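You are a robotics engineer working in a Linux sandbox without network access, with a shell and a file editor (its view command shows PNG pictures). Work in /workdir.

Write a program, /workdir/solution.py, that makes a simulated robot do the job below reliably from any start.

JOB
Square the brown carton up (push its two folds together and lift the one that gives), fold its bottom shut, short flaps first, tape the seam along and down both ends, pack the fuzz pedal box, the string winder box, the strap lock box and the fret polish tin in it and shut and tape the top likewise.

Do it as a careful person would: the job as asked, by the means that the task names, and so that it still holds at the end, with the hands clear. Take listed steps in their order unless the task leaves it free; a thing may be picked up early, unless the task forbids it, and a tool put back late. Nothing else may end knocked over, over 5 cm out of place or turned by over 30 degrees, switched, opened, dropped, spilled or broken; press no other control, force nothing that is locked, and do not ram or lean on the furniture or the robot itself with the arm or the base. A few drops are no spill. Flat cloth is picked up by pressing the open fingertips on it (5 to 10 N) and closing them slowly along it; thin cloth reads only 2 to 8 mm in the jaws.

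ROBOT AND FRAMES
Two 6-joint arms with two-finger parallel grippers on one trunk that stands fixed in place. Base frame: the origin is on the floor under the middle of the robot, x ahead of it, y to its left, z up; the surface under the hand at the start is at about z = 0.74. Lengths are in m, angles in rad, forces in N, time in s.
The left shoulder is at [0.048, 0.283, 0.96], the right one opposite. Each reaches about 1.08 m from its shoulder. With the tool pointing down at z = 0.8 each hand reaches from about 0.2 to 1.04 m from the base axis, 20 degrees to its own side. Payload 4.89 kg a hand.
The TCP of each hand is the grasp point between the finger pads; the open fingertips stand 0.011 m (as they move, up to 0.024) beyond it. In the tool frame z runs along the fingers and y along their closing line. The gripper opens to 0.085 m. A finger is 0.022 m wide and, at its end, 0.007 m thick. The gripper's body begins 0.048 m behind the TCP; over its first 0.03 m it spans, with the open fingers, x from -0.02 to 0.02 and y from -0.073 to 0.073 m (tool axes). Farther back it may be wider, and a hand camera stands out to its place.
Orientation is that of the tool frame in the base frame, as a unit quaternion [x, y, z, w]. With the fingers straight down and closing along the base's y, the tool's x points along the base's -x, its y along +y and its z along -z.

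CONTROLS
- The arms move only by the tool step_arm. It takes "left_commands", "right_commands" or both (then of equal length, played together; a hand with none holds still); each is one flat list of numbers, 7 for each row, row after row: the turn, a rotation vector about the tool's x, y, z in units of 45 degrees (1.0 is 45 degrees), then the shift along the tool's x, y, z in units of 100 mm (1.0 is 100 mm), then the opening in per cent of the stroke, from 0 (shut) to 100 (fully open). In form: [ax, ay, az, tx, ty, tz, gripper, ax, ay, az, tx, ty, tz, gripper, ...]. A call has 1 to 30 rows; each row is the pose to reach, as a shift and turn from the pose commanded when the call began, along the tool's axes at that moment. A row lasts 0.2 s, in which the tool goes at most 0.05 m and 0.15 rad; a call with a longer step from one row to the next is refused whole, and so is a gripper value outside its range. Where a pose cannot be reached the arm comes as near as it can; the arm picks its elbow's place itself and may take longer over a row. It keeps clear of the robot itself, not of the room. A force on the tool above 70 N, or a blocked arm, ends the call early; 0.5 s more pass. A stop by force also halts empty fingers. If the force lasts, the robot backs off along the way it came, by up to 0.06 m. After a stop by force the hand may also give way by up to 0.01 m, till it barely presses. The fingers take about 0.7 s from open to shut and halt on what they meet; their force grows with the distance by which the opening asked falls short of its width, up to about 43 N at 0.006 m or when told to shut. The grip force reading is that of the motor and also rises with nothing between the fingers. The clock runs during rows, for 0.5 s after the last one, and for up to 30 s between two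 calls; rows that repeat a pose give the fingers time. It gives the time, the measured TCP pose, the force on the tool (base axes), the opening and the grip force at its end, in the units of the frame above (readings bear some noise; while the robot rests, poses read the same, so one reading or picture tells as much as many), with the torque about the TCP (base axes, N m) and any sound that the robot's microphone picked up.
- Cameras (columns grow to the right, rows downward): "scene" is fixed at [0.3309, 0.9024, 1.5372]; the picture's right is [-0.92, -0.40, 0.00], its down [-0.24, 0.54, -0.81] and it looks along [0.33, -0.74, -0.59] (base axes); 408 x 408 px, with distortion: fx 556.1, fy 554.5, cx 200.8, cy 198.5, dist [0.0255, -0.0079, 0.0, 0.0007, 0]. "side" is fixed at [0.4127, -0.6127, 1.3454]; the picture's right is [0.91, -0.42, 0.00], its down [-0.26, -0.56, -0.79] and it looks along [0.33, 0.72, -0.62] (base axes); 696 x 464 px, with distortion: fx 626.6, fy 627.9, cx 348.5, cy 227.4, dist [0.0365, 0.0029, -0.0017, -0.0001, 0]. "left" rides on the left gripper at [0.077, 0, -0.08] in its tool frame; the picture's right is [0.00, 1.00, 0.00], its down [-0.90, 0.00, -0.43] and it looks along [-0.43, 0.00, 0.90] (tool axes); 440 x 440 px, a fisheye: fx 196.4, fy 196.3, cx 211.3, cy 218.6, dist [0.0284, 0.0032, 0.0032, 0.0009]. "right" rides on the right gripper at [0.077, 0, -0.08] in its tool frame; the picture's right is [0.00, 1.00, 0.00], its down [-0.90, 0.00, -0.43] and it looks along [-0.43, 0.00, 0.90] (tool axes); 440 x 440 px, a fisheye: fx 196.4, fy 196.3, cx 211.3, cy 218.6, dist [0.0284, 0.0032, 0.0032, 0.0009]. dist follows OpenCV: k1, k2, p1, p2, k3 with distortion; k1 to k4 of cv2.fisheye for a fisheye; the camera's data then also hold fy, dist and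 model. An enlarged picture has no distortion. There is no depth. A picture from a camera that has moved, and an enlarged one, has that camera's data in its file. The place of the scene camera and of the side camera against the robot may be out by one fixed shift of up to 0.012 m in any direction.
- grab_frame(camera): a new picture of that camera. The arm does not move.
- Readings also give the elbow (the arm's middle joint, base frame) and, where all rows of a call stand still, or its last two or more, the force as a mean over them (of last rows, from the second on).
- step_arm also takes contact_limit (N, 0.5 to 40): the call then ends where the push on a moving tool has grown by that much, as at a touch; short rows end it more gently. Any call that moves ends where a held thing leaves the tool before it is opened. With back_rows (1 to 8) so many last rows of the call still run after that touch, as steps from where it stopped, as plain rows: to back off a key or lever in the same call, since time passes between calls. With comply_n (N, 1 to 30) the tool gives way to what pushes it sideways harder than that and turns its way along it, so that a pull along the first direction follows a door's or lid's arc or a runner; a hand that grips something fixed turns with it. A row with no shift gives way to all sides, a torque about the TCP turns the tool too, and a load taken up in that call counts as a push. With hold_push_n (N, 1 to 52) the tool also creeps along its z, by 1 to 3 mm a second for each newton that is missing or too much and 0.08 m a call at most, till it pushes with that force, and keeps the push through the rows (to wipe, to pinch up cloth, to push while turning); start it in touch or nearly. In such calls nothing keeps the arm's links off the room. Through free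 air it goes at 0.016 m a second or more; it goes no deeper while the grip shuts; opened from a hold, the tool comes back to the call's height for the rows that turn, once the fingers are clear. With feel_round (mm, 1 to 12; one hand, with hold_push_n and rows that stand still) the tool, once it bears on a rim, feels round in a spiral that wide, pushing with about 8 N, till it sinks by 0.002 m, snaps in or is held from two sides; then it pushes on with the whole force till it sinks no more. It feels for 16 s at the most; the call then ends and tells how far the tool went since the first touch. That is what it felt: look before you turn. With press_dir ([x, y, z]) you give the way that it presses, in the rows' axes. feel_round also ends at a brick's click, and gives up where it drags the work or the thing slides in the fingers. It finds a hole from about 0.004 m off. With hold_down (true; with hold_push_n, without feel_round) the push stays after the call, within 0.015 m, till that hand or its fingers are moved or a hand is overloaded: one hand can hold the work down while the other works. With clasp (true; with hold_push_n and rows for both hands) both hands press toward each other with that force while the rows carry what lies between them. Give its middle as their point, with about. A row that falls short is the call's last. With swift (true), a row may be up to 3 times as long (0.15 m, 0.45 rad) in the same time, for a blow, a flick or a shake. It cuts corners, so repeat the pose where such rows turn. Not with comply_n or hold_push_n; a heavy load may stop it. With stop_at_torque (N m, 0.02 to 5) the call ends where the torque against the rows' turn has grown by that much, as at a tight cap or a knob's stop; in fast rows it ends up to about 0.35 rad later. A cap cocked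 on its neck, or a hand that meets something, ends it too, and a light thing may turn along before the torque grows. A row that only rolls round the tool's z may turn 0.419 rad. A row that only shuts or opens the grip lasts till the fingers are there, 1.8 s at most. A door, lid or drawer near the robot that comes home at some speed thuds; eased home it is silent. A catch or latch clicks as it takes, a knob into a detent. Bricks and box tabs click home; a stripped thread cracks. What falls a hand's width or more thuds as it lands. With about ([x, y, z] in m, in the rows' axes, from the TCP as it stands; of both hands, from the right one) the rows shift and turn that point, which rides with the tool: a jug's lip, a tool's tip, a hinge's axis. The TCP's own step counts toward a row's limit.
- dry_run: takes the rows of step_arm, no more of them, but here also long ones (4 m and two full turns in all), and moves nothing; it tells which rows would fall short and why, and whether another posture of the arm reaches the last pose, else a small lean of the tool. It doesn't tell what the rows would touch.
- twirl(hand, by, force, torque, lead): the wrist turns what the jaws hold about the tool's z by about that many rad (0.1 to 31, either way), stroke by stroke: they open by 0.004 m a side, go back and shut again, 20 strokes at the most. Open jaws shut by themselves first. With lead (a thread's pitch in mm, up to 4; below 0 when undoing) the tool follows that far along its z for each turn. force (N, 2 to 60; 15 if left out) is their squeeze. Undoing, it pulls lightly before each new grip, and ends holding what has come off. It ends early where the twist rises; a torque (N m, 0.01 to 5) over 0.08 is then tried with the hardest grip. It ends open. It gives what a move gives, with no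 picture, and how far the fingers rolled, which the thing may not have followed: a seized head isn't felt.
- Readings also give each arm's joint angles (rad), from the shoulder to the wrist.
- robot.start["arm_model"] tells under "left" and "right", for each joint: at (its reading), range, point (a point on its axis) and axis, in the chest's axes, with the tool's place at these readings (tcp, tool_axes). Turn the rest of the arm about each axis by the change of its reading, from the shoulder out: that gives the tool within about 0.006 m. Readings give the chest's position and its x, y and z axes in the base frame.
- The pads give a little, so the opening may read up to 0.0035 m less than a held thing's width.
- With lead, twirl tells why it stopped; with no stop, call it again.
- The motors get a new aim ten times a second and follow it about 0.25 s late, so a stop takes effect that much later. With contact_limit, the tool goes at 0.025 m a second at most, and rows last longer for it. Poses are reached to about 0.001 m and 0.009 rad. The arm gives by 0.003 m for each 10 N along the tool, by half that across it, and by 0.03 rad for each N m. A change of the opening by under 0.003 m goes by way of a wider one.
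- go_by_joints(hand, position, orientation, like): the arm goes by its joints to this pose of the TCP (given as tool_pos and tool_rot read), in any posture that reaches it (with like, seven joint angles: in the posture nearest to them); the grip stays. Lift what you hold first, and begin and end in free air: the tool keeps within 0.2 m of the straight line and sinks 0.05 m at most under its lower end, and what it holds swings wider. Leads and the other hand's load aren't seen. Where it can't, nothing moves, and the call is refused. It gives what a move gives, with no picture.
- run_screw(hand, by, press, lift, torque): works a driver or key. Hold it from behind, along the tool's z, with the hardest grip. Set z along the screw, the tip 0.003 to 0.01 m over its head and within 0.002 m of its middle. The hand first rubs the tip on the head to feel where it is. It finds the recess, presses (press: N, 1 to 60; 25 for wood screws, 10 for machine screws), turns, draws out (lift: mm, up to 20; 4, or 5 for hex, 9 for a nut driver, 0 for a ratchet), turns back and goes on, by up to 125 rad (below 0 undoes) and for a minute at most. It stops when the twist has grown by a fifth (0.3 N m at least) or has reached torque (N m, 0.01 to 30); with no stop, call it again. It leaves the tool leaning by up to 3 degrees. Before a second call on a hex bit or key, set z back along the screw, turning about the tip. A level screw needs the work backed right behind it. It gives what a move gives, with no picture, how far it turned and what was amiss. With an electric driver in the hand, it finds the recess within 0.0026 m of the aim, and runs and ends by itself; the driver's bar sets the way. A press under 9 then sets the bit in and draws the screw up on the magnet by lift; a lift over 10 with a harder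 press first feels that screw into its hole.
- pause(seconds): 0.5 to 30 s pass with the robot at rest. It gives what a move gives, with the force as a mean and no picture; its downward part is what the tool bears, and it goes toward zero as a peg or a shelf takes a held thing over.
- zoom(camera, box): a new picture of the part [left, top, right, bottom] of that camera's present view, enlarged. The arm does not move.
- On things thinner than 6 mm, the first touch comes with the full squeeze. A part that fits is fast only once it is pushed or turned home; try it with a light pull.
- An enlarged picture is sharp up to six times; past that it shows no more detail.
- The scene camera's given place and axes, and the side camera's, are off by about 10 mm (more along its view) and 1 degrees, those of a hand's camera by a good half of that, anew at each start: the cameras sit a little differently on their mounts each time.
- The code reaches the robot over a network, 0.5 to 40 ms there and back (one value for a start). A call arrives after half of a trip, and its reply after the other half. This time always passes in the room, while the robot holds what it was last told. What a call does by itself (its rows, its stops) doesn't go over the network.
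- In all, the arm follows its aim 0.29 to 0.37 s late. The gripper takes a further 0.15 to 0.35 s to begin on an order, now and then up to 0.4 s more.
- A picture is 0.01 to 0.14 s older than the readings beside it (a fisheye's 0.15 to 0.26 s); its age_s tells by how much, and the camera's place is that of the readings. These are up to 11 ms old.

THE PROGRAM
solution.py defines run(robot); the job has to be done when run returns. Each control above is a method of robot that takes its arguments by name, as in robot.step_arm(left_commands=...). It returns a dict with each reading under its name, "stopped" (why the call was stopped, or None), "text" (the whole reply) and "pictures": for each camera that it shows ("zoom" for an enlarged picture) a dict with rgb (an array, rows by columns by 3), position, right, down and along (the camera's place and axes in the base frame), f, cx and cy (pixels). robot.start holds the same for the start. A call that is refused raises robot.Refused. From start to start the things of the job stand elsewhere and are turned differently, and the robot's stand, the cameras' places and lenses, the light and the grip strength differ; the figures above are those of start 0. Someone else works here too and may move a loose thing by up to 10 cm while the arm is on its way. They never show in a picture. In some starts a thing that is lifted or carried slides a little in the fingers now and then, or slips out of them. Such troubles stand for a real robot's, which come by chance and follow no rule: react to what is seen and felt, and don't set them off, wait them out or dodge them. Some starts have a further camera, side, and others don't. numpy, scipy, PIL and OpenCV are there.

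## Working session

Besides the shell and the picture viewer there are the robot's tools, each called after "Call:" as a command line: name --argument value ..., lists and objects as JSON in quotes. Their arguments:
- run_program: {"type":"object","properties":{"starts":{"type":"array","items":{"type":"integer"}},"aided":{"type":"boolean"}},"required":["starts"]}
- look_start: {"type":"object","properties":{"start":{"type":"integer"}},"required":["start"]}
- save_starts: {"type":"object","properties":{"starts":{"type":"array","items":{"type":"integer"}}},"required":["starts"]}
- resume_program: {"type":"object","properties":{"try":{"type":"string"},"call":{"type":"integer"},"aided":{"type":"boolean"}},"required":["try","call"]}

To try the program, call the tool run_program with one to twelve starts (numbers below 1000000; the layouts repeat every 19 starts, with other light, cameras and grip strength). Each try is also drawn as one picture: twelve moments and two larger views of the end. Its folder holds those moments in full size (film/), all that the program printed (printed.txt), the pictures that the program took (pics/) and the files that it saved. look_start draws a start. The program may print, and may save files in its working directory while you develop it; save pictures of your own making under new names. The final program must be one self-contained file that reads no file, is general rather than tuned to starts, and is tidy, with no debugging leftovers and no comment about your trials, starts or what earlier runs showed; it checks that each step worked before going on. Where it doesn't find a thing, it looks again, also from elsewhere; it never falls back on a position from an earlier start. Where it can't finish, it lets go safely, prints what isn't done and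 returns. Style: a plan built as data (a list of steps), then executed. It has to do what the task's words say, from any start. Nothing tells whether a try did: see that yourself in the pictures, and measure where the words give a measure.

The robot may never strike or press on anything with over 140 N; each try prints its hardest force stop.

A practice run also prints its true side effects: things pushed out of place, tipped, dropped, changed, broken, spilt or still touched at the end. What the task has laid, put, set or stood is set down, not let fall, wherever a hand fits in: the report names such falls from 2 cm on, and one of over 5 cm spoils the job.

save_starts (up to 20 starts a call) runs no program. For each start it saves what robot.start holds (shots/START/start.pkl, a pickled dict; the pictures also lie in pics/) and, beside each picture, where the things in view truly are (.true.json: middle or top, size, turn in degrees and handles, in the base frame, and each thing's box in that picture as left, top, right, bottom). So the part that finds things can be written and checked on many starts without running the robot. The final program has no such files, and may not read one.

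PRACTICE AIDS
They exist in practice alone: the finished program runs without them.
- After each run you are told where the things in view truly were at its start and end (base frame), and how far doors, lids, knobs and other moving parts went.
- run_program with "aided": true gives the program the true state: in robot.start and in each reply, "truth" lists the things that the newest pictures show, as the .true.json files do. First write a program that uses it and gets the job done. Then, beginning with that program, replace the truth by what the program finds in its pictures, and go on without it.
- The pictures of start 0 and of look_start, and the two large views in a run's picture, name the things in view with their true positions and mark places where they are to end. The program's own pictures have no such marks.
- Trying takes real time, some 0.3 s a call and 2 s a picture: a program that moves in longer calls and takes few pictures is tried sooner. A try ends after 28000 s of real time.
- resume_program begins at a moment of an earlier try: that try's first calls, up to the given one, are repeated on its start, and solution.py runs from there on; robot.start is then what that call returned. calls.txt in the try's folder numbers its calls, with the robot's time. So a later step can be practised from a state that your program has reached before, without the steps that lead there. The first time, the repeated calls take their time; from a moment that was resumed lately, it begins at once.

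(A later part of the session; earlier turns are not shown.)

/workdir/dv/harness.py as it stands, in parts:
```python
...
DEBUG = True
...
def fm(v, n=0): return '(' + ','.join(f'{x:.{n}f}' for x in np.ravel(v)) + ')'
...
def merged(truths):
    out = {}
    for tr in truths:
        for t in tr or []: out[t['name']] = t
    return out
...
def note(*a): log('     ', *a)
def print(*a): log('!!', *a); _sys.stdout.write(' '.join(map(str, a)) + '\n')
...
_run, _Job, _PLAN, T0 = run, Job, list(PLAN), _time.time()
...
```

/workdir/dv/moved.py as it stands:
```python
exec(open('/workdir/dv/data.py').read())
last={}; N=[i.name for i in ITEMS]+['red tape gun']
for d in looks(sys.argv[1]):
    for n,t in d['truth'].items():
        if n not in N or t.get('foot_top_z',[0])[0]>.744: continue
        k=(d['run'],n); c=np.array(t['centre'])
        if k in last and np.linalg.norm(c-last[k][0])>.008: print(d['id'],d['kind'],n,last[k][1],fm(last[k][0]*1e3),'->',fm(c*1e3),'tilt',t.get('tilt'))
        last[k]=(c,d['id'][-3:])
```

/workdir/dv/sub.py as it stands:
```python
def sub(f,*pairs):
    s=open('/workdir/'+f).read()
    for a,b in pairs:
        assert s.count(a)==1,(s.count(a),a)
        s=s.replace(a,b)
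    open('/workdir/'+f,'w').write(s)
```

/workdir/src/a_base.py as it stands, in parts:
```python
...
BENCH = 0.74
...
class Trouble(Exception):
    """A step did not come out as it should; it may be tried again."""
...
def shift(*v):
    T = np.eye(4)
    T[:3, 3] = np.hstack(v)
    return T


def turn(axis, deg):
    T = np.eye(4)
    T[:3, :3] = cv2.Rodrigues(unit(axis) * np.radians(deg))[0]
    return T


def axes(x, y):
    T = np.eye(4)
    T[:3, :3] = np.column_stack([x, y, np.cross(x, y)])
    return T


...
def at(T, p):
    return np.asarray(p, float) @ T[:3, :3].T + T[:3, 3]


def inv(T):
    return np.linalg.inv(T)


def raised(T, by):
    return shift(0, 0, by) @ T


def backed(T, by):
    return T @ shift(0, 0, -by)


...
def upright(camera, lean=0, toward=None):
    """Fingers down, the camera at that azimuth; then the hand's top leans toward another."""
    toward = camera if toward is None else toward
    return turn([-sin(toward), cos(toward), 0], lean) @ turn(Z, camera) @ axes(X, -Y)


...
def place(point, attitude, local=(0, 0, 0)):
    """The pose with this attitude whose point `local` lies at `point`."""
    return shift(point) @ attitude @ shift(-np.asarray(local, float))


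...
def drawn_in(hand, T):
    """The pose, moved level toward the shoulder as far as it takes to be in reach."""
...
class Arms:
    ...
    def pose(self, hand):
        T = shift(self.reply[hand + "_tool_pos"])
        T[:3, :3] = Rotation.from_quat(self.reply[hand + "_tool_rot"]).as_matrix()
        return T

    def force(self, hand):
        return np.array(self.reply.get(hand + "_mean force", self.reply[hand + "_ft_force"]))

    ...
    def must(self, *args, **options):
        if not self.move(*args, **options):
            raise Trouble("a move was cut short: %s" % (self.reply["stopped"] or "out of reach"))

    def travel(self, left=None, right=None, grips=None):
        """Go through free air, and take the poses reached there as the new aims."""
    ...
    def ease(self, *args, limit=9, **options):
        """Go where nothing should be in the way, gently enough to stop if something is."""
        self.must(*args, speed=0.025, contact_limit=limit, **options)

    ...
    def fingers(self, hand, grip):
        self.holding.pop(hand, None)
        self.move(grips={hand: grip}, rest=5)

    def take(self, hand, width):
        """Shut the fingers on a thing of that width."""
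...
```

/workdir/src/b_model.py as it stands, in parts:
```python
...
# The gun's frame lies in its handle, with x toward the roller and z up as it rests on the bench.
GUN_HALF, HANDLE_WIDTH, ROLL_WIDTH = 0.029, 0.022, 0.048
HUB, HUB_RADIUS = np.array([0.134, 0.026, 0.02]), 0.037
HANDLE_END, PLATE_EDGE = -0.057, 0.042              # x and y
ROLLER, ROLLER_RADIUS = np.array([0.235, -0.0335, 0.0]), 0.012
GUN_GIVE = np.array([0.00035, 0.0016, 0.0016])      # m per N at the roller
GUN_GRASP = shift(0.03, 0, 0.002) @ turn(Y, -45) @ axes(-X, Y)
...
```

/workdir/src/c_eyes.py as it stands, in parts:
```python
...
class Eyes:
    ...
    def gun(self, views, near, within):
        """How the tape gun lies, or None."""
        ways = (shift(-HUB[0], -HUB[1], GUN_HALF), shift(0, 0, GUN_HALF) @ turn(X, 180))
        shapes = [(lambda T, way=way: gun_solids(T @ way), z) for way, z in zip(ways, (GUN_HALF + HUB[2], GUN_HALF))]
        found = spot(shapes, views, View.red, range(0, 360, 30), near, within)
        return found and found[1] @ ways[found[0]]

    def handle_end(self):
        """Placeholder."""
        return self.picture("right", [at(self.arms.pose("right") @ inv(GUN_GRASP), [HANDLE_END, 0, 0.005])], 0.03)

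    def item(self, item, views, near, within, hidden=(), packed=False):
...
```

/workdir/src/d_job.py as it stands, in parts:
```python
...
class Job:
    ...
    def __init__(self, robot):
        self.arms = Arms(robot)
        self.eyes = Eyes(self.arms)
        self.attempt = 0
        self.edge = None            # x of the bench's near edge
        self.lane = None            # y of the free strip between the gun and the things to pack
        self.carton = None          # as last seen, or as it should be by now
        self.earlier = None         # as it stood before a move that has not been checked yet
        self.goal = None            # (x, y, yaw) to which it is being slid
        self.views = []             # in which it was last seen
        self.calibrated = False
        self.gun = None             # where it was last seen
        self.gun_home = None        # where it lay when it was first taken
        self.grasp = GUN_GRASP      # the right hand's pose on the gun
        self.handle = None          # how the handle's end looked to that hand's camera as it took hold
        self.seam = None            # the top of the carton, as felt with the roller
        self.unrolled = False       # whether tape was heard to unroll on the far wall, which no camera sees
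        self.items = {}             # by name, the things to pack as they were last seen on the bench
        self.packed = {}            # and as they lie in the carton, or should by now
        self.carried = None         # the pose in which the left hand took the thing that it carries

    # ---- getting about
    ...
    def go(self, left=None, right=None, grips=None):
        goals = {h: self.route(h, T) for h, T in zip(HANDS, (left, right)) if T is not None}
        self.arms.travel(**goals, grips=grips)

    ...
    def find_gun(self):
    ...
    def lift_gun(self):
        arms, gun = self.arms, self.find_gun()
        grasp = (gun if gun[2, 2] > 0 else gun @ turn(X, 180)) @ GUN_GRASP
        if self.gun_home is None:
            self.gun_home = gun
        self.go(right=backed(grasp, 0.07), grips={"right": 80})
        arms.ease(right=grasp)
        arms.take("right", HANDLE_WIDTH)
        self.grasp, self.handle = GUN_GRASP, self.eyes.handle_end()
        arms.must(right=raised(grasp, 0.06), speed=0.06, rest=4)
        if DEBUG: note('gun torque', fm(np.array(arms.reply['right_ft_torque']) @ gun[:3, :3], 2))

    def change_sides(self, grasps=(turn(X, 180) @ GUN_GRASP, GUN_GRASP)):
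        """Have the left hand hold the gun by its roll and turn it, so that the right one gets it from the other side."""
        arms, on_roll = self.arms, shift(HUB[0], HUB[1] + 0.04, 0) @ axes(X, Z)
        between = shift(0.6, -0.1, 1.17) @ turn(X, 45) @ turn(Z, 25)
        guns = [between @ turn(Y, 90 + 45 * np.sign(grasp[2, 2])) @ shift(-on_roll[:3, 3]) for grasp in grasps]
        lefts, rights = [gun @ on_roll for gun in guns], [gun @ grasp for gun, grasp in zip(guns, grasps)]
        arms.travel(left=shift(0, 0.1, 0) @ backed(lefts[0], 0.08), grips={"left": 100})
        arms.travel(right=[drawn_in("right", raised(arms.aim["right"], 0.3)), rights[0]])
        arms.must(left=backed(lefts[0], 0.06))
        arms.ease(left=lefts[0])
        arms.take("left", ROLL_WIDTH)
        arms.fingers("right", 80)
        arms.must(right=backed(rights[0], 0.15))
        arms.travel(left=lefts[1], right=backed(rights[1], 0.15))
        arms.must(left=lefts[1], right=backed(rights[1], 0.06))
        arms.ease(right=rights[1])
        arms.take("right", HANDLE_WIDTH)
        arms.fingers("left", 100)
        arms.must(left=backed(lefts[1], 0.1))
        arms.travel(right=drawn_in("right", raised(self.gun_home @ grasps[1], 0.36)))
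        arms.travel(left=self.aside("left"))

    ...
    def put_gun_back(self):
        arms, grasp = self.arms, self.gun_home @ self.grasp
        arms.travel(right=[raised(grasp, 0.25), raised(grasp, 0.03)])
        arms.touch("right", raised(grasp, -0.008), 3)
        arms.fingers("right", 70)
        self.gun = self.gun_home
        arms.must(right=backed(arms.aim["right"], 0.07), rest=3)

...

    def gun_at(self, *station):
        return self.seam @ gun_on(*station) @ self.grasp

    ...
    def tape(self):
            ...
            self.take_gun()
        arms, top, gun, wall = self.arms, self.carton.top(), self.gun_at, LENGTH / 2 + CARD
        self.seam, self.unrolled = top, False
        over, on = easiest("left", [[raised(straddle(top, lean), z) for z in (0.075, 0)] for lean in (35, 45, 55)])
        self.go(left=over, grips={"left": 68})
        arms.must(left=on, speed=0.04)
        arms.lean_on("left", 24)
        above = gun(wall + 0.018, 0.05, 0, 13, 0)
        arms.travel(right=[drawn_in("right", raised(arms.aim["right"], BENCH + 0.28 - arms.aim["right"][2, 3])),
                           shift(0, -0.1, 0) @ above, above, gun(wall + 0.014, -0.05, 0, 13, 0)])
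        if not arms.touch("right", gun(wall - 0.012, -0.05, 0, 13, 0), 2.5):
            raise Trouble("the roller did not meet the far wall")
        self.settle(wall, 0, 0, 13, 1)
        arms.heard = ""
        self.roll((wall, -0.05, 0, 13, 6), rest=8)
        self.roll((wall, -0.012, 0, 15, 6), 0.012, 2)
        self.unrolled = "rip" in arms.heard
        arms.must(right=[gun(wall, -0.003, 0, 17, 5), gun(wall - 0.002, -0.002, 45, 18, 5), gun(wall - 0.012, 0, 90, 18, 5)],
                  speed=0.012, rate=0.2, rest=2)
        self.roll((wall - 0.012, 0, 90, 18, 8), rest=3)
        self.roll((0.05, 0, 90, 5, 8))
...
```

```bash
cd /workdir && cat > /tmp/e1.py <<'EOF'
exec(open('/workdir/dv/sub.py').read())
sub('src/d_job.py',
('''        grasp = (gun if gun[2, 2] > 0 else gun @ turn(X, 180)) @ GUN_GRASP
        if self.gun_home is None:
            self.gun_home = gun
''','''        face_up = gun if gun[2, 2] > 0 else gun @ turn(X, 180)
        grasp = face_up @ GUN_GRASP
        if self.gun_home is None:
            self.gun_home = face_up
'''),
('''        arms.travel(right=[drawn_in("right", raised(arms.aim["right"], 0.3)), rights[0]])
''','''        arms.travel(right=[raised(arms.aim["right"], 0.19), off @ rights[0], rights[0]])
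'''),
('''        between = shift(0.6, -0.1, 1.17) @ turn(X, 45) @ turn(Z, 25)
''','''        between, off = shift(0.6, -0.1, 1.17) @ turn(X, 45) @ turn(Z, 25), shift(-0.1, -0.25, 0.06)
'''),
('''        arms.take("left", ROLL_WIDTH)
''','''        arms.take("left", ROLL_WIDTH)
        self.carried = place([self.edge + 0.15, self.lane + 0.19, BENCH + 0.105], upright(180))
'''),
('''        arms.travel(right=drawn_in("right", raised(self.gun_home @ grasps[1], 0.36)))
''','''        arms.travel(right=off @ rights[1])
'''),
('''        self.carried = None         # the pose in which the left hand took the thing that it carries
''','''        self.carried = None         # the pose in which the left hand can set down what it carries
'''),
('''        self.handle = None          # how the handle's end looked to that hand's camera as it took hold
''','''        self.handle = None          # where that hand's camera saw the handle's end as it took hold
'''),
('''        arms.travel(right=[drawn_in("right", raised(arms.aim["right"], BENCH + 0.28 - arms.aim["right"][2, 3])),
                           shift(0, -0.1, 0) @ above, above, gun(wall + 0.014, -0.05, 0, 13, 0)])
''','''        arms.travel(right=[drawn_in("right", raised(arms.aim["right"], BENCH + 0.28 - arms.aim["right"][2, 3])),
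                           shift(0, -0.1, 0) @ above, above])
        self.check_grasp()
        arms.travel(right=[gun(wall + 0.018, 0.05, 0, 13, 0), gun(wall + 0.014, -0.05, 0, 13, 0)])
'''),
('''    def gun_at(self, *station):
''','''    def check_grasp(self):
        """Allow for it if the gun has sagged in the fingers, which lifts the handle's end before the camera."""
        moved = self.eyes.handle_end() - self.handle
        sag = moved.mean() / HANDLE_LEVER
        if DEBUG: note('sag', fm(self.handle), fm(moved), '%.1f' % sag, true_grasp(self))
        if moved.min() > 2 and sag > 1.5:
            self.grasp = GUN_GRASP @ turn(Y, -sag)
            if sag > 7:
                raise Trouble("the tape gun has slid in the fingers")

    def gun_at(self, *station):
'''))
sub('src/c_eyes.py',
('''        """Placeholder."""
        return self.picture("right", [at(self.arms.pose("right") @ inv(GUN_GRASP), [HANDLE_END, 0, 0.005])], 0.03)
''','''        """The two angles between which the right camera sees the end of the handle that its hand holds."""
        picture = self.arms.robot.grab_frame(camera="right")["pictures"]["right"]
        column = int(picture["cx"])
        r, g, b = np.moveaxis(cv2.blur(picture["rgb"] / self.white["right"], (31, 3))[:, column - 20:column + 20], 2, 0)
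        rows = np.flatnonzero((r > 1.7 * np.maximum(g, b) + 3).mean(1) > 0.6)
        return np.degrees((rows[[0, -1]] - picture["cy"]) / picture["f"]) if len(rows) else np.full(2, np.nan)
'''))
sub('src/b_model.py',
('''ROLLER, ROLLER_RADIUS =''','''HANDLE_LEVER = 2.55     # the handle's end swings so many degrees before the camera for each that the gun pivots
ROLLER, ROLLER_RADIUS ='''))
EOF
python3 /tmp/e1.py; cat >> dv/harness.py <<'EOF'
def true_grasp(job):
    spy = job.arms.robot; t = merged(spy.truths).get('red tape gun'); spy.truths = []
    if not t: return ''
    p = at(inv(job.arms.pose('right') @ inv(GUN_GRASP)), [t['handles'][0], t['centre']]); d = p[1] - p[0]
    return f"true handle{fm(p[0]*1e3)} sag {-np.degrees(np.arctan2(d[2], d[0])):.1f}"
EOF
python3 - <<'EOF'
import cv2,numpy as np
for n in 'h0a h0b h1a h1b h2a h2b'.split():
    rgb=cv2.imread(f'/workdir/runs/053_start21/{n}.png')[...,::-1]/np.ones(3)
    r,g,b=np.moveaxis(cv2.blur(rgb,(31,3))[:,191:231],2,0)
    rows=np.flatnonzero((r>1.7*np.maximum(g,b)+3).mean(1)>0.6); print(n,rows[[0,-1]],len(rows), rgb[rows[-1]-8,200],rgb[rows[0]+8,200])
EOF
python3 - <<'EOF'
exec(''.join(open(f'/workdir/src/{f}.py').read() for f in('a_base','b_model')))
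print(np.abs(GUN_GRASP@turn(Y,-5)-shift(.03,0,.002)@turn(Y,-50)@axes(-X,Y)).max())
EOF
python3 dv/moved.py '05[0-2]*' | grep -i gun | head
```

```text
h0a [126 385] 260 [46.  7.  5.] [78. 33. 29.]
h0b [135 390] 256 [47. 15. 12.] [63. 19. 14.]
h1a [108 408] 254 [29. 16. 13.] [71. 27. 24.]
h1b [114 326] 213 [94. 28. 23.] [74. 19. 16.]
h2a [172 439] 268 [26. 10.  8.] [60. 25. 21.]
h2b [174 424] 251 [31.  5.  3.] [53. 25. 21.]
1.1102230246251565e-16
051s17/338 gun red tape gun 108 (910,-606,769) -> (918,-607,769) tilt 0
051s17/358 gun red tape gun 338 (918,-607,769) -> (928,-725,767) tilt 176
052s31/421 carton red tape gun 407 (830,-587,769) -> (765,-584,769) tilt 0
```

```bash
cd /workdir && grep -n -E "^\[(40[3-9]|41[0-9]|42[0-2])\]|SEEN gun|==" runs/052_start31/log.txt | tail -32 | cut -c1-170; cat runs/052_start31/printed.txt | head; python3 dv/moved.py '05[0-2]*' | cut -c1-150
```

```text
295:== 17 pack the fuzz pedal box (1510 s)
318:== 18 make room beside the fuzz pedal box (1578 s)
328:== 19 pack the string winder box (1613 s)
351:== 20 pack the strap lock box (1686 s)
401:== 21 make room beside the strap lock box (1815 s)
442:== 22 pack the fret polish tin (1940 s)
467:== 23 turn the carton for taping its top (2024 s)
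476:== 24 fold the far short flap of the top (2056 s)
487:== 25 fold the near short flap of the top (2101 s)
498:== 26 fold the long flaps of the top (2142 s)
512:[403] inspec:65 l(724,-106,1057) F(-0.1,0.1,-0.1) g0 r(723,-430,1064) F(0.1,-0.2,0.0) g0
515:== 27 take the tape gun for the top (2234 s)
516:[406] take_g:316 l(693,43,1065) F(-0.1,0.2,-0.1) g0 r(795,-614,992) F(0.3,-0.3,0.0) g0
518:   SEEN gun (733,-597) y-4 err(-1.9,-0.5) +0.3
519:[408] take_g:324 r(714,-597,820) F(0.3,0.0,0.3) g68
520:[409] take_g:325 r(762,-599,771) F(-0.3,0.2,-0.5) g68
521:[410] take_g:326 r(762,-599,771) F(-0.2,-0.3,0.5) g22
522:[411] take_g:327 r(762,-599,830) F(0.0,0.2,-2.7) g22
524:== 28 tape the top (2267 s)
525:[412] tape:369 l(693,-244,940) F(-0.2,0.1,0.0) g58
526:[413] tape:370 l(693,-246,871) F(0.6,0.8,8.9) g59
527:[414] tape:371 l(693,-245,865) F(0.5,0.0,20.4) g60
528:[415] tape:373 r(762,-599,947) F(-0.8,0.5,0.1) g0
531:[416] let_go:88 l(673,-238,882) F(-2.2,0.0,4.0) g57 r(737,-599,970) F(-1.0,0.2,0.3) g0
533:[417] let_go:88 l(672,-237,897) F(-0.1,0.4,0.2) g58 r(734,-598,975) F(-0.8,-0.8,0.5) g0
534:[418] let_go:88 l(672,-237,897) F(-0.2,-0.1,0.5) g58 r(734,-598,975) F(0.2,-0.2,0.2) g0
535:[419] let_go:90 l(725,-106,1063) F(-0.2,0.0,-0.2) g58 r(723,-430,1064) F(-0.2,0.2,0.0) g0
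536:[420] inspec:65 l(724,-107,1064) F(0.1,0.1,-0.1) g58
539:[422] is_tap:414 l(559,-190,1024) F(-0.1,0.1,0.2) g58 r(683,-574,1065) F(-0.3,-0.1,-0.2) g0
545:   SEEN gun (667,-571) y-17 err(-4.1,0.6) +0.7
606:== 29 put the tape gun back after the top (2684 s)
617:== end (2731 s)
pack the strap lock box: the left hand did not get hold
tape the top: what the right hand held slipped out
The carton is packed, shut and taped.
050s1/064 carton fuzz pedal box 051 (797,112,761) -> (786,122,761) tilt 0
050s1/073 carton fuzz pedal box 064 (786,122,761) -> (786,130,761) tilt 0
051s12/322 carton fret polish tin 312 (947,5,755) -> (957,-17,755) tilt 0
051s12/341 carton fret polish tin 331 (957,-17,755) -> (973,-29,755) tilt 0
051s12/356 carton fret polish tin 349 (973,-29,755) -> (1012,-46,755) tilt 0
051s17/338 gun red tape gun 108 (910,-606,769) -> (918,-607,769) tilt 0
051s17/358 gun red tape gun 338 (918,-607,769) -> (928,-725,767) tilt 176
051s2/275 carton fret polish tin 267 (957,39,755) -> (964,29,755) tilt 0
051s2/292 carton fret polish tin 284 (964,29,755) -> (972,7,755) tilt 0
051s2/311 carton fret polish tin 301 (972,7,755) -> (992,-4,755) tilt 0
052s24/242 carton strap lock box 233 (703,228,753) -> (682,175,753) tilt 0
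052s30/038 carton fuzz pedal box 031 (700,40,761) -> (755,-8,761) tilt 0
052s30/045 carton fuzz pedal box 038 (755,-8,761) -> (740,-8,765) tilt 8
052s30/052 carton fuzz pedal box 045 (740,-8,765) -> (719,-5,761) tilt 0
052s31/285 carton strap lock box 277 (674,29,753) -> (687,-49,753) tilt 0
052s31/421 carton red tape gun 407 (830,-587,769) -> (765,-584,769) tilt 0
052s37/261 item string winder box 259 (887,131,755) -> (843,167,755) tilt 0
```

```bash
cd /workdir && for d in runs/05[0-2]_start*; do echo -n "$(basename $d): "; awk '/^== /{st=$2} (st==10||st==27||st==11||st==28) && /take_g/ && /g2[0-3]$/ {printf "%s %s | ", $3, $4}' $d/log.txt; echo; done | sed -E 's/r\([0-9-]+,[0-9-]+,/z/g; s/F\([0-9.-]+,[0-9.-]+,/F/g' | cut -c1-170; grep -n -A12 "== 27" runs/051_start17/log.txt | cut -c1-150;  grep -A8 "== 28" runs/051_start17/log.txt | cut -c1-150
```

```text
050_start1: 
050_start10: z771) F0.7) | z830) F-4.0) | 
050_start13: 
050_start14: z771) F0.4) | z830) F-4.0) | 
050_start17: z772) F0.2) | z832) F-3.9) | z772) F0.7) | z773) F0.1) | z832) F-4.0) | 
050_start6: z773) F0.3) | z833) F-4.0) | 
051_start1: z772) F-0.0) | z833) F-4.1) | z771) F0.5) | z831) F-4.1) | 
051_start10: z770) F0.4) | z829) F-3.9) | z770) F0.5) | z830) F-4.2) | 
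051_start12: z772) F0.5) | z832) F-3.9) | z771) F0.5) | z830) F-4.1) | 
051_start13: z770) F0.2) | z831) F-4.0) | z773) F0.5) | z832) F-4.3) | 
051_start16: z771) F0.6) | z831) F-3.9) | z771) F0.5) | z831) F-4.2) | 
051_start17: z772) F0.6) | z831) F-3.9) | z770) F0.2) | z829) F-4.0) | 
051_start2: z771) F0.8) | z831) F-4.0) | 
051_start8: z772) F0.7) | z831) F-4.3) | z770) F0.4) | z831) F-3.9) | 
052_start21: z771) F0.3) | z831) F-4.0) | z771) F0.4) | z832) F-4.2) | 
052_start22: z772) F0.2) | z832) F-3.8) | 
052_start23: z772) F0.4) | z831) F-4.2) | z770) F0.6) | z829) F-4.0) | 
052_start24: z772) F0.4) | z831) F-4.0) | z770) F0.5) | z829) F-4.2) | 
052_start26: z772) F-0.1) | z832) F-4.4) | 
052_start28: z770) F0.1) | z830) F-4.4) | z771) F0.3) | z831) F-4.2) | 
052_start30: 
052_start31: z771) F0.4) | z830) F-4.0) | z771) F0.5) | z831) F-4.0) | z771) F0.5) | z830) F-2.7) | z771) F0.1) | z831) F-4.2) | 
052_start34: z770) F0.4) | z830) F-3.8) | z770) F0.3) | z830) F-4.2) | 
052_start37: z770) F0.3) | z830) F-4.1) | z772) F0.6) | z832) F-3.9) | z771) F0.2) | z831) F-3.9) | 
412:== 27 take the tape gun for the top (1833 s)
413-[337] take_g:315 l(711,1,1065) F(-0.0,0.1,-0.0) g0 r(877,-639,990) F(0.3,-0.4,0.1) g0
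414-      spot 0.89 2
415-   SEEN gun (825,-635) y7 err(-1.9,-1.4) +1.5
416-[339] take_g:323 r(809,-637,821) F(-0.1,-0.3,-0.5) g68
417-[340] take_g:324 r(854,-633,770) F(-0.7,0.2,-0.2) g68
418-[341] take_g:325 r(854,-633,770) F(0.1,0.0,0.2) g22
419-[342] take_g:326 r(853,-632,829) F(-0.1,-0.1,-4.0) g22
420-      gun torque (-0.10,0.37,-0.02)
421-== 28 tape the top (1864 s)
422-[343] tape:368 l(711,-292,940) F(0.0,-0.2,-0.1) g58
423-[344] tape:369 l(709,-290,872) F(2.4,-0.5,6.8) g58
424-[345] tape:370 l(709,-290,865) F(1.4,0.2,20.4) g60
== 28 tape the top (1864 s)
[343] tape:368 l(711,-292,940) F(0.0,-0.2,-0.1) g58
[344] tape:369 l(709,-290,872) F(2.4,-0.5,6.8) g58
[345] tape:370 l(709,-290,865) F(1.4,0.2,20.4) g60
[346] tape:372 r(858,-598,1036) F(0.9,0.2,0.6) g0
    >> heard: thud
    >> stopped in row 11 (right hand): the held thing left the tool; the commanded pose is now the measured one
!! tape the top: what the right hand held slipped out
[347] let_go:87 l(687,-284,883) F(-1.1,0.1,2.6) g59 r(833,-606,1062) F(0.7,0.4,0.4) g0
```

```bash
cd /workdir && cat > /tmp/e1.py <<'EOF'
exec(open('/workdir/dv/sub.py').read())
sub('src/d_job.py',
('''        if DEBUG: note('gun torque', fm(np.array(arms.reply['right_ft_torque']) @ gun[:3, :3], 2))
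''','''        if arms.force("right")[2] > -0.8 * GUN_WEIGHT:
            arms.must(right=grasp, speed=0.06)
            arms.fingers("right", 70)
            raise Trouble("the nose of the tape gun stayed on the bench")
'''))
sub('src/b_model.py',
('''GUN_HALF, HANDLE_WIDTH, ROLL_WIDTH = 0.029, 0.022, 0.048
''','''GUN_HALF, HANDLE_WIDTH, ROLL_WIDTH, GUN_WEIGHT = 0.029, 0.022, 0.048, 4.1
'''))
EOF
python3 /tmp/e1.py
cat > /tmp/x.py <<'EOF'

_tg = _Job.take_gun
def _exp(job):
    arms = job.arms
    job.lift_gun()
    job.change_sides(grasps=(GUN_GRASP, turn(X, 180) @ GUN_GRASP))
    job.put_gun_back()
    _tg(job)
    job.put_gun_back()
    gun = job.find_gun()
    grasp = gun @ GUN_GRASP @ turn(Y, -4.5)
    job.go(right=backed(grasp, 0.07), grips={"right": 80}); arms.ease(right=grasp); arms.take("right", HANDLE_WIDTH)
    arms.must(right=raised(grasp, 0.06), speed=0.06, rest=4)
_PLAN[10] = (_PLAN[10][0], _exp, _PLAN[10][2])
EOF
X=/tmp/x.py ./mk 12 052_start21 10; grep -n "zoom\|grab_frame\|handle" dv/mock.py | head
```

```text
resume 052_start21 call 116
40:            def zoom(_,camera,box):
43:                return dict(pictures=dict(zoom=dict(rgb=np.zeros((440,440,3)),position=C[:3,3],right=C[:3,0],along=C[:3,2],f=F,cx=219.5,cy=219.5)))
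53:    def handle_end(s): return np.array([HANDLE_END,0.])
91:                if held is None: obs.update(roll=(job.gun@shift(.134,.0245,0),np.array([.055,.055,.029])),handle=(job.gun,np.array([.07,.011,.016])))
94:                        if not(b=='bench' and a in('pad','roll','roller','plate','handle')) and not(b=='handle' and a=='pad'): note((ln,h[0],a+'/'+b),d)
```

Call:
resume_program --try "052_start21" --call 116 --aided true

```text
start 21: the program ran to its end; ended at 688 s after 110 calls; force stops 0; side effects: none; picture: runs/054_start21/film.png
truly, at the start (base frame, m): brown carton middle [0.756, -0.158, 0.742], turned -85.0 degrees; fuzz pedal box middle [0.882, 0.14, 0.761], turned 153.0 degrees; brown carton inside top [0.712, -0.162, 0.813], turned -85.0 degrees; string winder box middle [0.838, 0.02, 0.755], turned -78.0 degrees; strap lock box middle [0.697, 0.024, 0.753], turned -117.0 degrees; fret polish tin middle [0.957, 0.039, 0.755], turned 63.0 degrees; bridge saddle middle [0.54, 0.205, 0.749], turned -90.0 degrees; bass knob middle [0.596, 0.205, 0.749], turned -90.0 degrees; bridge saddle middle [0.54, 0.26, 0.749], turned -90.0 degrees; bridge thumb nut middle [0.596, 0.26, 0.75], turned -90.0 degrees; brown carton back bottom flap middle [0.682, -0.305, 0.751], turned to 0.0 degrees (shut 90.0, open 0.0); brown carton right bottom flap middle [0.689, -0.335, 0.744], turned to -0.0 degrees (shut 90.0, open 0.0); brown carton back wall middle [0.768, -0.298, 0.751], turned to 178.0 degrees (shut 90.0, open 0.0); bass knob middle [0.652, 0.26, 0.749], turned -90.0 degrees; brown carton right wall middle [0.771, -0.328, 0.744], turned to 2.0 degrees (shut 90.0, open 0.0); bridge saddle middle [0.54, 0.315, 0.749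], turned -90.0 degrees
truly, at the end (base frame, m): brown carton middle [0.703, -0.327, 0.861], turned -22.0 degrees; fuzz pedal box middle [0.882, 0.14, 0.761], turned 153.0 degrees; brown carton inside top [0.729, -0.26, 0.906], turned -22.0 degrees; string winder box middle [0.838, 0.02, 0.755], turned -78.0 degrees; strap lock box middle [0.697, 0.024, 0.753], turned -117.0 degrees; fret polish tin middle [0.957, 0.039, 0.755], turned 63.0 degrees; brown carton front bottom flap middle [0.716, -0.294, 0.912], turned to 90.2 degrees (shut 90.0, open 0.0); brown carton back bottom flap middle [0.748, -0.229, 0.912], turned to 90.2 degrees (shut 90.0, open 0.0); brown carton left bottom flap middle [0.67, -0.238, 0.908], turned to 89.9 degrees (shut 90.0, open 0.0); brown carton right bottom flap middle [0.794, -0.285, 0.908], turned to 89.9 degrees (shut 90.0, open 0.0); brown carton back wall middle [0.761, -0.196, 0.861], turned to 92.2 degrees (shut 90.0, open 0.0); brown carton left wall middle [0.637, -0.223, 0.861], turned to 87.8 degrees (shut 90.0, open 0.0); brown carton right wall middle [0.826, -0.299, 0.861], turned to 87.8 degrees (shut 90.0, open 0.0); brown carton front top flap middle [0.703, -0.326, 0.775], turned to 0.9 degrees (shut 90.0, open 0.0); brown carton back top flap middle [0.76, -0.197, 0.775], turned to 1.9 degrees (shut 90.0, open 0.0); brown carton left top flap middle [0.637, -0.223, 0.779], turned to 0.0 degrees (shut 90.0, open 0.0)
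truly, parts that move: brown carton back bottom flap turns from 90 (shut) to 0 (open) degrees: 0 at the start, 0 to 90.3 on the way, 90.2 at the end; brown carton right bottom flap turns from 90 (shut) to 0 (open) degrees: -0 at the start, -0 to 90 on the way, 89.9 at the end; brown carton back wall turns from 90 (shut) to 0 (open) degrees: 178 at the start, 92.2 to 178 on the way, 92.2 at the end; brown carton right wall turns from 90 (shut) to 0 (open) degrees: 2 at the start, 2 to 87.8 on the way, 87.8 at the end; brown carton front bottom flap turns from 90 (shut) to 0 (open) degrees: 43.7 at the start, 43.7 to 90.4 on the way, 90.2 at the end; brown carton left bottom flap turns from 90 (shut) to 0 (open) degrees: 88.2 at the start, 88.2 to 90 on the way, 89.9 at the end; brown carton left wall turns from 90 (shut) to 0 (open) degrees: 87.8 at the start, 87.8 to 87.8 on the way, 87.8 at the end; brown carton front top flap turns from 90 (shut) to 0 (open) degrees: 1.4 at the start, 0.9 to 2.4 on the way, 0.9 at the end
The carton is packed, shut and taped.
```

```bash
cd /workdir; grep -E "sag|SEEN|!!|>>|put_gu|taped|roller|settle|==" runs/054_start21/log.txt | cut -c1-150; python3 dv/mock.py all 2>&1 | tail -40 | cut -c1-260
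```

```text
== 10 take the tape gun for the bottom (0 s)
   SEEN gun (721,-587) y8 err(-2.2,0.8) +0.3
[140] put_gu:382 r(750,-582,799) F(-0.1,-0.3,-4.0) g22
[141] put_gu:382 r(749,-583,799) F(0.1,0.0,-4.0) g22
[142] put_gu:383 r(751,-584,774) F(0.5,0.9,-2.8) g22
    >> touch
[143] put_gu:384 r(751,-583,774) F(-0.0,0.1,-0.1) g60
[144] put_gu:386 r(701,-591,823) F(0.1,-0.2,-0.1) g60
   SEEN gun (721,-587) y9 err(-1.2,0.1) +0.2
[168] put_gu:382 r(752,-583,800) F(0.2,-0.1,-4.4) g22
[169] put_gu:383 r(751,-583,771) F(-0.3,0.0,-3.5) g22
    >> touch
[170] put_gu:384 r(752,-583,771) F(0.2,0.1,-0.4) g60
[171] put_gu:386 r(703,-589,820) F(-0.2,0.2,0.3) g60
   SEEN gun (722,-586) y8 err(-2.0,0.8) +0.4
[179] put_gu:382 r(751,-583,801) F(0.3,-0.1,-4.2) g22
[180] put_gu:383 r(750,-583,770) F(-0.2,-0.4,-4.1) g22
    >> touch
[181] put_gu:384 r(750,-583,770) F(-0.2,0.1,-0.2) g60
[182] put_gu:386 r(702,-591,819) F(-0.1,0.1,-0.2) g60
   SEEN gun (720,-587) y9 err(-2.7,1.2) +0.8
== 11 tape the bottom (460 s)
      sag (-24,50) (7,8) 2.9 true handle(2,0,2) sag 4.5
    >> touch
      settle (1.6,0.0,0.0)
      roller (113.1,-0.0,-50.1)
    >> heard: rip, rip
      roller (111.6,-0.6,-13.7)
    >> heard: rip
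      roller (92.3,-0.2,13.4)
    >> heard: rip
      roller (50.1,-0.9,14.4)
    >> heard: rip, rip
      roller (0.1,-0.2,14.6)
      settle (0.0,0.0,2.6)
    >> stopped in row 4 (left hand): the held thing left the tool; the commanded pose is now the measured one
    >> heard: rip, rip, rip
      roller (-51.0,-1.4,11.5)
    >> heard: rip, rip, rip
      roller (-91.5,-0.6,10.9)
    >> heard: rip
      roller (-117.3,0.1,-12.2)
    >> heard: rip, rip
      roller (-117.0,-0.6,-58.8)
    >> heard: snap
   SEEN 0.77 flaps 731,-260 y-21.4 s1.8 f(90,90,90,90)  err(-0.9,+1.5) y+0.4 s-0.3 true f(90,90,90,90) rms0.5 tilt90 
      taped ##########################
== 12 put the tape gun back after the bottom (788 s)
[221] put_gu:382 r(751,-582,800) F(-0.1,0.1,-4.2) g22
[222] put_gu:383 r(750,-583,772) F(0.0,0.3,-1.5) g22
    >> touch
[223] put_gu:384 r(750,-583,772) F(0.1,-0.0,-0.4) g60
[224] put_gu:386 r(700,-591,819) F(-0.3,0.1,0.1) g60
!! The carton is packed, shut and taped.
== end (826 s)
Traceback (most recent call last):
  File "/workdir/dv/mock.py", line 104, in <module>
    for n in ls: r=one(n,sys.argv[2] if len(sys.argv)>2 and sys.argv[2]!='-' else '',eval('['+sys.argv[3]+']') if len(sys.argv)>3 else None)
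                   ~~~^^^^^^^^^^^^^^^^^^^^^^^^^^^^^^^^^^^^^^^^^^^^^^^^^^^^^^^^^^^^^^^^^^^^^^^^^^^^^^^^^^^^^^^^^^^^^^^^^^^^^^^^^^^^^^^^^^^^^^
  File "/workdir/dv/mock.py", line 74, in one
    r.rows=[]; job.earlier=None; step(job,*args); job.earlier=None
                                 ~~~~^^^^^^^^^^^
  File "d_job", line 371, in take_gun
  File "d_job", line 345, in lift_gun
Trouble: the nose of the tape gun stayed on the bench
```

```bash
cd /workdir && sed -n 20,62p dv/mock.py | cut -c1-220
```

```text
        for i in range(n):
            for h,r in R.items():
                D=shift(r[i,3:6]/10); D[:3,:3]=cv2.Rodrigues(r[i,:3]*np.pi/4)[0]; T=T0[h]@D
                d,a=apart(s.T[h],T); assert d<=.0501 and a<=.1501,(d,a); s.T[h]=T; s.g[h]=r[i,6]; assert 0<=r[i,6]<=100
                if r[i,6]>0: s.width.pop(h,None)
            s.rows.append((dict(s.T),{h:max(s.g[h],s.width.get(h,0)/STROKE) for h in HANDS},s.job.carton,GUN_GRASP if s.job.holds_gun() else None,{n:i for n,i in s.job.items.items() if n not in s.job.packed},list(R),line
        o=dict(s.o,stopped=stop,text='heard: snap' if s.job.holds_gun() and 'hold_push_n' not in kw else 'heard: rip')
        for h in HANDS:
            o[h+'_tool_pos']=s.T[h][:3,3]; o[h+'_tool_rot']=Rotation.from_matrix(s.T[h][:3,:3]).as_quat(); o[h+'_ft_force']=[0,10*SIDE[h],0]; o[h+'_finger_gap']=max(s.g[h]*.00085,s.width.get(h,0))
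        s.o=o; return o
def line():
    f=sys._getframe(); out=[]
    while f:
        if f.f_code.co_filename=='d_job' and f.f_code.co_name not in('go','look_at','bring_over'): out.append(f.f_lineno)
        f=f.f_back
    return out[0]
class MockEyes(Eyes):
    def picture(s,hand,points,margin):
        r=s.arms.robot; r.pics+=1
        class R:
            def zoom(_,camera,box):
                C=s.arms.pose(hand)@s.mount[hand]; f,c=s.lens[hand]; m=(np.array(box[:2])+box[2:])/2-c; a=np.linalg.norm(m)/f
                C=C@turn([-m[1],m[0],1e-9],np.degrees(a)); F=220*2**.5/np.tan(2**.5*(box[2]-box[0])/2/f)
                return dict(pictures=dict(zoom=dict(rgb=np.zeros((440,440,3)),position=C[:3,3],right=C[:3,0],along=C[:3,2],f=F,cx=219.5,cy=219.5)))
        s.arms.robot=R(); v=Eyes0.picture(s,hand,points,margin); s.arms.robot=r; return v
    def balance(s,*a): pass
    def bench_edge(s,*a): return .6+s.lay['off'][0]
    def seen(s,what,solids,views):
        k=max(v.shows(solids) for v in views)
        if k<1: print('   only partly in view',what,k)
    def flat_carton(s,V,*a): c=Carton('side',*s.lay['C'],88); s.seen('flat',c.solids(),V); return c
    def gun(s,V,*a):
        dx,dy=s.lay['off']; G=on_bench(*s.lay.get('G',[.717+dx,-.398+dy,8]))@shift(0,0,GUN_HALF); s.seen('gun',gun_solids(G),V); return G
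    def handle_end(s): return np.array([HANDLE_END,0.])
    def item(s,i,V,near,within,*a,packed=False):
        T=on_bench(*s.lay[i.name]) if not packed else s.job.carton.base()@shift(i.x,np.sign(i.tilt)*.04,0); s.seen(i.name,item_solids(i,T),V); return i._replace(pose=T)
    def carton(s,g,V):
        for v in V: s.seen('carton',g.solids(),[v])
        return 1,g
    def calibrate(s,g,V):
        for v in V: s.seen('cal',g.solids(),[v])
        return g
    def fold(s,*a): return 60
```

```bash
cd /workdir && sed -i "s/o\[h+'_ft_force'\]=\[0,10\*SIDE\[h\],0\]/o[h+'_ft_force']=[0,10*SIDE[h],-4.1*(h=='right')]/" dv/mock.py && time python3 dv/mock.py all 2>&1 | tail -40 | cut -c1-240
```

```text
   only partly in view strap lock box 0.875
calls 288 pics 66 time 1001.2000000000002
real	1m32.015s
user	1m31.312s
sys	0m0.519s
```

```bash
cd /workdir && ./mk && cp -r src src_v3
```

```text
(no output)
```

Call:
run_program --starts '[22,26,30,38,42,44,46,48,51,52]' --aided true

```text
start 22: the program ran to its end; ended at 1144 s after 377 calls; force stops 0; side effects: none; picture: runs/055_start22/film.png
truly, at the start (base frame, m): brown carton middle [0.763, -0.08, 0.742], turned -90.0 degrees; fuzz pedal box middle [0.7, 0.09, 0.761], turned 0.0 degrees; brown carton inside top [0.718, -0.08, 0.813], turned -90.0 degrees; string winder box middle [0.815, 0.076, 0.755], turned -90.0 degrees; strap lock box middle [0.892, 0.174, 0.753], turned 130.0 degrees; fret polish tin middle [0.63, 0.202, 0.755], turned -30.0 degrees; bass knob middle [0.652, 0.36, 0.749], turned -90.0 degrees; bass knob middle [0.652, 0.415, 0.749], turned -90.0 degrees; bridge thumb nut middle [0.596, 0.36, 0.75], turned -90.0 degrees; bass knob middle [0.596, 0.305,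 0.749], turned -90.0 degrees; bridge thumb nut middle [0.596, 0.415, 0.75], turned -90.0 degrees; thumb rest middle [0.76, 0.385, 0.749], turned 0.0 degrees; bass knob middle [0.652, 0.47, 0.749], turned -90.0 degrees; bridge saddle middle [0.54, 0.36, 0.749], turned -90.0 degrees; bridge saddle middle [0.54, 0.305, 0.749], turned -90.0 degrees; bridge thumb nut middle [0.596, 0.47, 0.75], turned -90.0 degrees
truly, at the end (base frame, m): brown carton middle [0.716, -0.185, 0.792], turned 167.0 degrees; fuzz pedal box middle [0.776, -0.081, 0.768], turned -12.0 degrees; brown carton inside top [0.732, -0.115, 0.748], turned 167.0 degrees; string winder box middle [0.762, -0.154, 0.762], turned -12.0 degrees; strap lock box middle [0.665, -0.147, 0.76], turned 166.0 degrees; fret polish tin middle [0.692, -0.082, 0.762], turned -66.0 degrees; brown carton front top flap middle [0.724, -0.15, 0.843], turned to 90.2 degrees (shut 90.0, open 0.0); brown carton back top flap middle [0.734, -0.078, 0.843], turned to 90.3 degrees (shut 90.0, open 0.0); brown carton right top flap middle [0.665, -0.098, 0.839], turned to 89.9 degrees (shut 90.0, open 0.0); brown carton left top flap middle [0.793, -0.13, 0.839], turned to 89.9 degrees (shut 90.0, open 0.0); brown carton back wall middle [0.742, -0.043, 0.792], turned to 92.5 degrees (shut 90.0, open 0.0); brown carton right wall middle [0.63, -0.092, 0.792], turned to 87.5 degrees (shut 90.0, open 0.0); brown carton left wall middle [0.829, -0.136, 0.792], turned to 87.5 degrees (shut 90.0, open 0.0); brown carton front bottom flap middle [0.724, -0.15, 0.742], turned to 90.0 degrees (shut 90.0, open 0.0); brown carton back bottom flap middle [0.734, -0.078, 0.742], turned to 90.0 degrees (shut 90.0, open 0.0); red tape gun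 middle [0.81, -0.422, 0.769], turned 5.0 degrees
truly, parts that move: brown carton back bottom flap turns from 90 (shut) to 0 (open) degrees: 0 at the start, -1.4 to 90.4 on the way, 90 at the end; brown carton back wall turns from 90 (shut) to 0 (open) degrees: 178 at the start, 47 to 178 on the way, 92.5 at the end; brown carton left wall turns from 90 (shut) to 0 (open) degrees: 2 at the start, 2 to 133 on the way, 87.5 at the end; brown carton left top flap turns from 90 (shut) to 0 (open) degrees: 0 at the start, -0.3 to 116.3 on the way, 89.9 at the end; brown carton left bottom flap turns from 90 (shut) to 0 (open) degrees: 0 at the start, 0 to 115 on the way, 89.7 at the end; brown carton back top flap turns from 90 (shut) to 0 (open) degrees: 0 at the start, -1.4 to 90.4 on the way, 90.3 at the end; brown carton front top flap turns from 90 (shut) to 0 (open) degrees: 0 at the start, -1.2 to 90.3 on the way, 90.2 at the end; brown carton front bottom flap turns from 90 (shut) to 0 (open) degrees: 0 at the start, -0.2 to 90.3 on the way, 90 at the end
The carton is packed, shut and taped.

start 26: the program ran to its end; ended at 1132 s after 372 calls; force stops 0; side effects: none; picture: runs/055_start26/film.png
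truly, at the start (base frame, m): brown carton middle [0.698, -0.035, 0.742], turned -105.0 degrees; fuzz pedal box middle [0.632, 0.159, 0.761], turned -98.0 degrees; brown carton inside top [0.655, -0.023, 0.813], turned -105.0 degrees; string winder box middle [0.868, 0.226, 0.755], turned -4.0 degrees; strap lock box middle [0.717, 0.165, 0.753], turned 72.0 degrees; fret polish tin middle [0.759, 0.255, 0.755], turned -179.0 degrees; brown carton back bottom flap middle [0.578, -0.147, 0.751], turned to 0.0 degrees (shut 90.0, open 0.0); brown carton right bottom flap middle [0.574, -0.177, 0.744], turned to -0.0 degrees (shut 90.0, open 0.0); bass knob middle [0.546, 0.355, 0.749], turned -90.0 degrees; bass knob middle [0.602, 0.41, 0.749], turned -90.0 degrees; brown carton back wall middle [0.662, -0.17, 0.751], turned to 178.0 degrees (shut 90.0, open 0.0); bridge thumb nut middle [0.546, 0.41, 0.75], turned -90.0 degrees; brown carton right wall middle [0.654, -0.199, 0.744], turned to 2.0 degrees (shut 90.0, open 0.0); bridge saddle middle [0.49, 0.355, 0.749], turned -90.0 degrees; brown carton front bottom flap middle [0.615, -0.012, 0.742], turned to 0.0 degrees (shut 90.0, open 0.0); thumb rest middle [0.71, 0.435, 0.749], turned 0.0 degrees
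truly, at the end (base frame, m): brown carton middle [0.677, -0.13, 0.792], turned 168.0 degrees; fuzz pedal box middle [0.732, -0.025, 0.768], turned -12.0 degrees; brown carton inside top [0.692, -0.06, 0.748], turned 168.0 degrees; string winder box middle [0.724, -0.098, 0.762], turned -12.0 degrees; strap lock box middle [0.625, -0.094, 0.76], turned -12.0 degrees; fret polish tin middle [0.651, -0.028, 0.762], turned 152.0 degrees; brown carton front top flap middle [0.684, -0.095, 0.843], turned to 90.2 degrees (shut 90.0, open 0.0); brown carton back top flap middle [0.693, -0.023, 0.843], turned to 90.3 degrees (shut 90.0, open 0.0); brown carton right top flap middle [0.624, -0.044, 0.839], turned to 90.0 degrees (shut 90.0, open 0.0); brown carton left top flap middle [0.753, -0.074, 0.839], turned to 90.0 degrees (shut 90.0, open 0.0); brown carton back wall middle [0.7, 0.012, 0.792], turned to 92.7 degrees (shut 90.0, open 0.0); brown carton right wall middle [0.589, -0.038, 0.792], turned to 87.3 degrees (shut 90.0, open 0.0); brown carton left wall middle [0.788, -0.08, 0.792], turned to 87.3 degrees (shut 90.0, open 0.0); brown carton front bottom flap middle [0.684, -0.095, 0.742], turned to 90.0 degrees (shut 90.0, open 0.0); brown carton back bottom flap middle [0.693, -0.023, 0.742], turned to 90.0 degrees (shut 90.0, open 0.0); brown carton left bottom flap middle [0.753, -0.074, 0.745], turned to 89.7 degrees (shut 90.0, open 0.0)
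truly, parts that move: brown carton back bottom flap turns from 90 (shut) to 0 (open) degrees: 0 at the start, -1.4 to 90.4 on the way, 90 at the end; brown carton right bottom flap turns from 90 (shut) to 0 (open) degrees: -0 at the start, -0.1 to 113.5 on the way, 89.7 at the end; brown carton back wall turns from 90 (shut) to 0 (open) degrees: 178 at the start, 48 to 178 on the way, 92.7 at the end; brown carton right wall turns from 90 (shut) to 0 (open) degrees: 2 at the start, 2 to 132 on the way, 87.3 at the end; brown carton front bottom flap turns from 90 (shut) to 0 (open) degrees: 0 at the start, -1.1 to 90.4 on the way, 90 at the end; brown carton right top flap turns from 90 (shut) to 0 (open) degrees: -0 at the start, -0 to 119.5 on the way, 90 at the end; brown carton left bottom flap turns from 90 (shut) to 0 (open) degrees: 0 at the start, 0 to 113.3 on the way, 89.7 at the end; brown carton back top flap turns from 90 (shut) to 0 (open) degrees: 0 at the start, -1.1 to 90.4 on the way, 90.3 at the end
The carton is packed, shut and taped.

start 30: the program ran to its end; ended at 1117 s after 371 calls; force stops 0; side effects: none; picture: runs/055_start30/film.png
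truly, at the start (base frame, m): brown carton middle [0.763, -0.13, 0.742], turned -90.0 degrees; fuzz pedal box middle [0.7, 0.04, 0.761], turned 0.0 degrees; brown carton inside top [0.718, -0.13, 0.813], turned -90.0 degrees; string winder box middle [0.89, 0.11, 0.755], turned 7.0 degrees; strap lock box middle [0.647, 0.175, 0.753], turned 95.0 degrees; fret polish tin middle [0.768, 0.154, 0.755], turned 144.0 degrees; bass knob middle [0.652, 0.31, 0.749], turned -90.0 degrees; thumb rest middle [0.76, 0.335, 0.749], turned 0.0 degrees; bass knob middle [0.652, 0.365, 0.749], turned -90.0 degrees; bridge thumb nut middle [0.596, 0.31, 0.75], turned -90.0 degrees; bass knob middle [0.652, 0.42, 0.749], turned -90.0 degrees; bridge thumb nut middle [0.596, 0.365, 0.75], turned -90.0 degrees; control plate middle [0.78, 0.402, 0.752], turned 0.0 degrees; bass knob middle [0.596, 0.255, 0.749], turned -90.0 degrees; brown carton right bottom flap middle [0.681, -0.3, 0.744], turned to -0.0 degrees (shut 90.0, open 0.0); brown carton back bottom flap middle [0.677, -0.27, 0.751], turned to 0.0 degrees (shut 90.0, open 0.0)
truly, at the end (base frame, m): brown carton middle [0.722, -0.219, 0.792], turned 168.0 degrees; fuzz pedal box middle [0.78, -0.114, 0.768], turned -12.0 degrees; brown carton inside top [0.736, -0.149, 0.748], turned 168.0 degrees; string winder box middle [0.767, -0.187, 0.762], turned -13.0 degrees; strap lock box middle [0.667, -0.182, 0.76], turned -12.0 degrees; fret polish tin middle [0.694, -0.115, 0.762], turned 113.0 degrees; brown carton front top flap middle [0.729, -0.184, 0.843], turned to 90.2 degrees (shut 90.0, open 0.0); brown carton back top flap middle [0.738, -0.112, 0.843], turned to 90.3 degrees (shut 90.0, open 0.0);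 brown carton right top flap middle [0.669, -0.133, 0.839], turned to 89.9 degrees (shut 90.0, open 0.0); brown carton left top flap middle [0.798, -0.163, 0.839], turned to 89.9 degrees (shut 90.0, open 0.0); brown carton back wall middle [0.746, -0.077, 0.792], turned to 92.5 degrees (shut 90.0, open 0.0); brown carton right wall middle [0.634, -0.127, 0.792], turned to 87.5 degrees (shut 90.0, open 0.0); brown carton left wall middle [0.833, -0.169, 0.792], turned to 87.5 degrees (shut 90.0, open 0.0); brown carton front bottom flap middle [0.729, -0.184, 0.742], turned to 90.0 degrees (shut 90.0, open 0.0); brown carton back bottom flap middle [0.738, -0.112, 0.742], turned to 90.0 degrees (shut 90.0, open 0.0); red tape gun middle [0.811, -0.473, 0.769], turned 5.0 degrees
truly, parts that move: brown carton right bottom flap turns from 90 (shut) to 0 (open) degrees: -0 at the start, -0.1 to 114 on the way, 89.7 at the end; brown carton back bottom flap turns from 90 (shut) to 0 (open) degrees: 0 at the start, -1.4 to 90.3 on the way, 90 at the end; brown carton back wall turns from 90 (shut) to 0 (open) degrees: 178 at the start, 48.1 to 178 on the way, 92.5 at the end; brown carton right wall turns from 90 (shut) to 0 (open) degrees: 2 at the start, 2 to 131.9 on the way, 87.5 at the end; brown carton front bottom flap turns from 90 (shut) to 0 (open) degrees: 0 at the start, -0.2 to 90.3 on the way, 90 at the end; brown carton back top flap turns from 90 (shut) to 0 (open) degrees: 0 at the start, -1.4 to 90.4 on the way, 90.3 at the end; brown carton left wall turns from 90 (shut) to 0 (open) degrees: 2 at the start, 2 to 131.9 on the way, 87.5 at the end; brown carton left top flap turns from 90 (shut) to 0 (open) degrees: 0 at the start, -0.1 to 117.5 on the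 way, 89.9 at the end
The carton is packed, shut and taped.

start 38: the program ran to its end; ended at 196 s after 62 calls; force stops 0; side effects: none; picture: runs/055_start38/film.png
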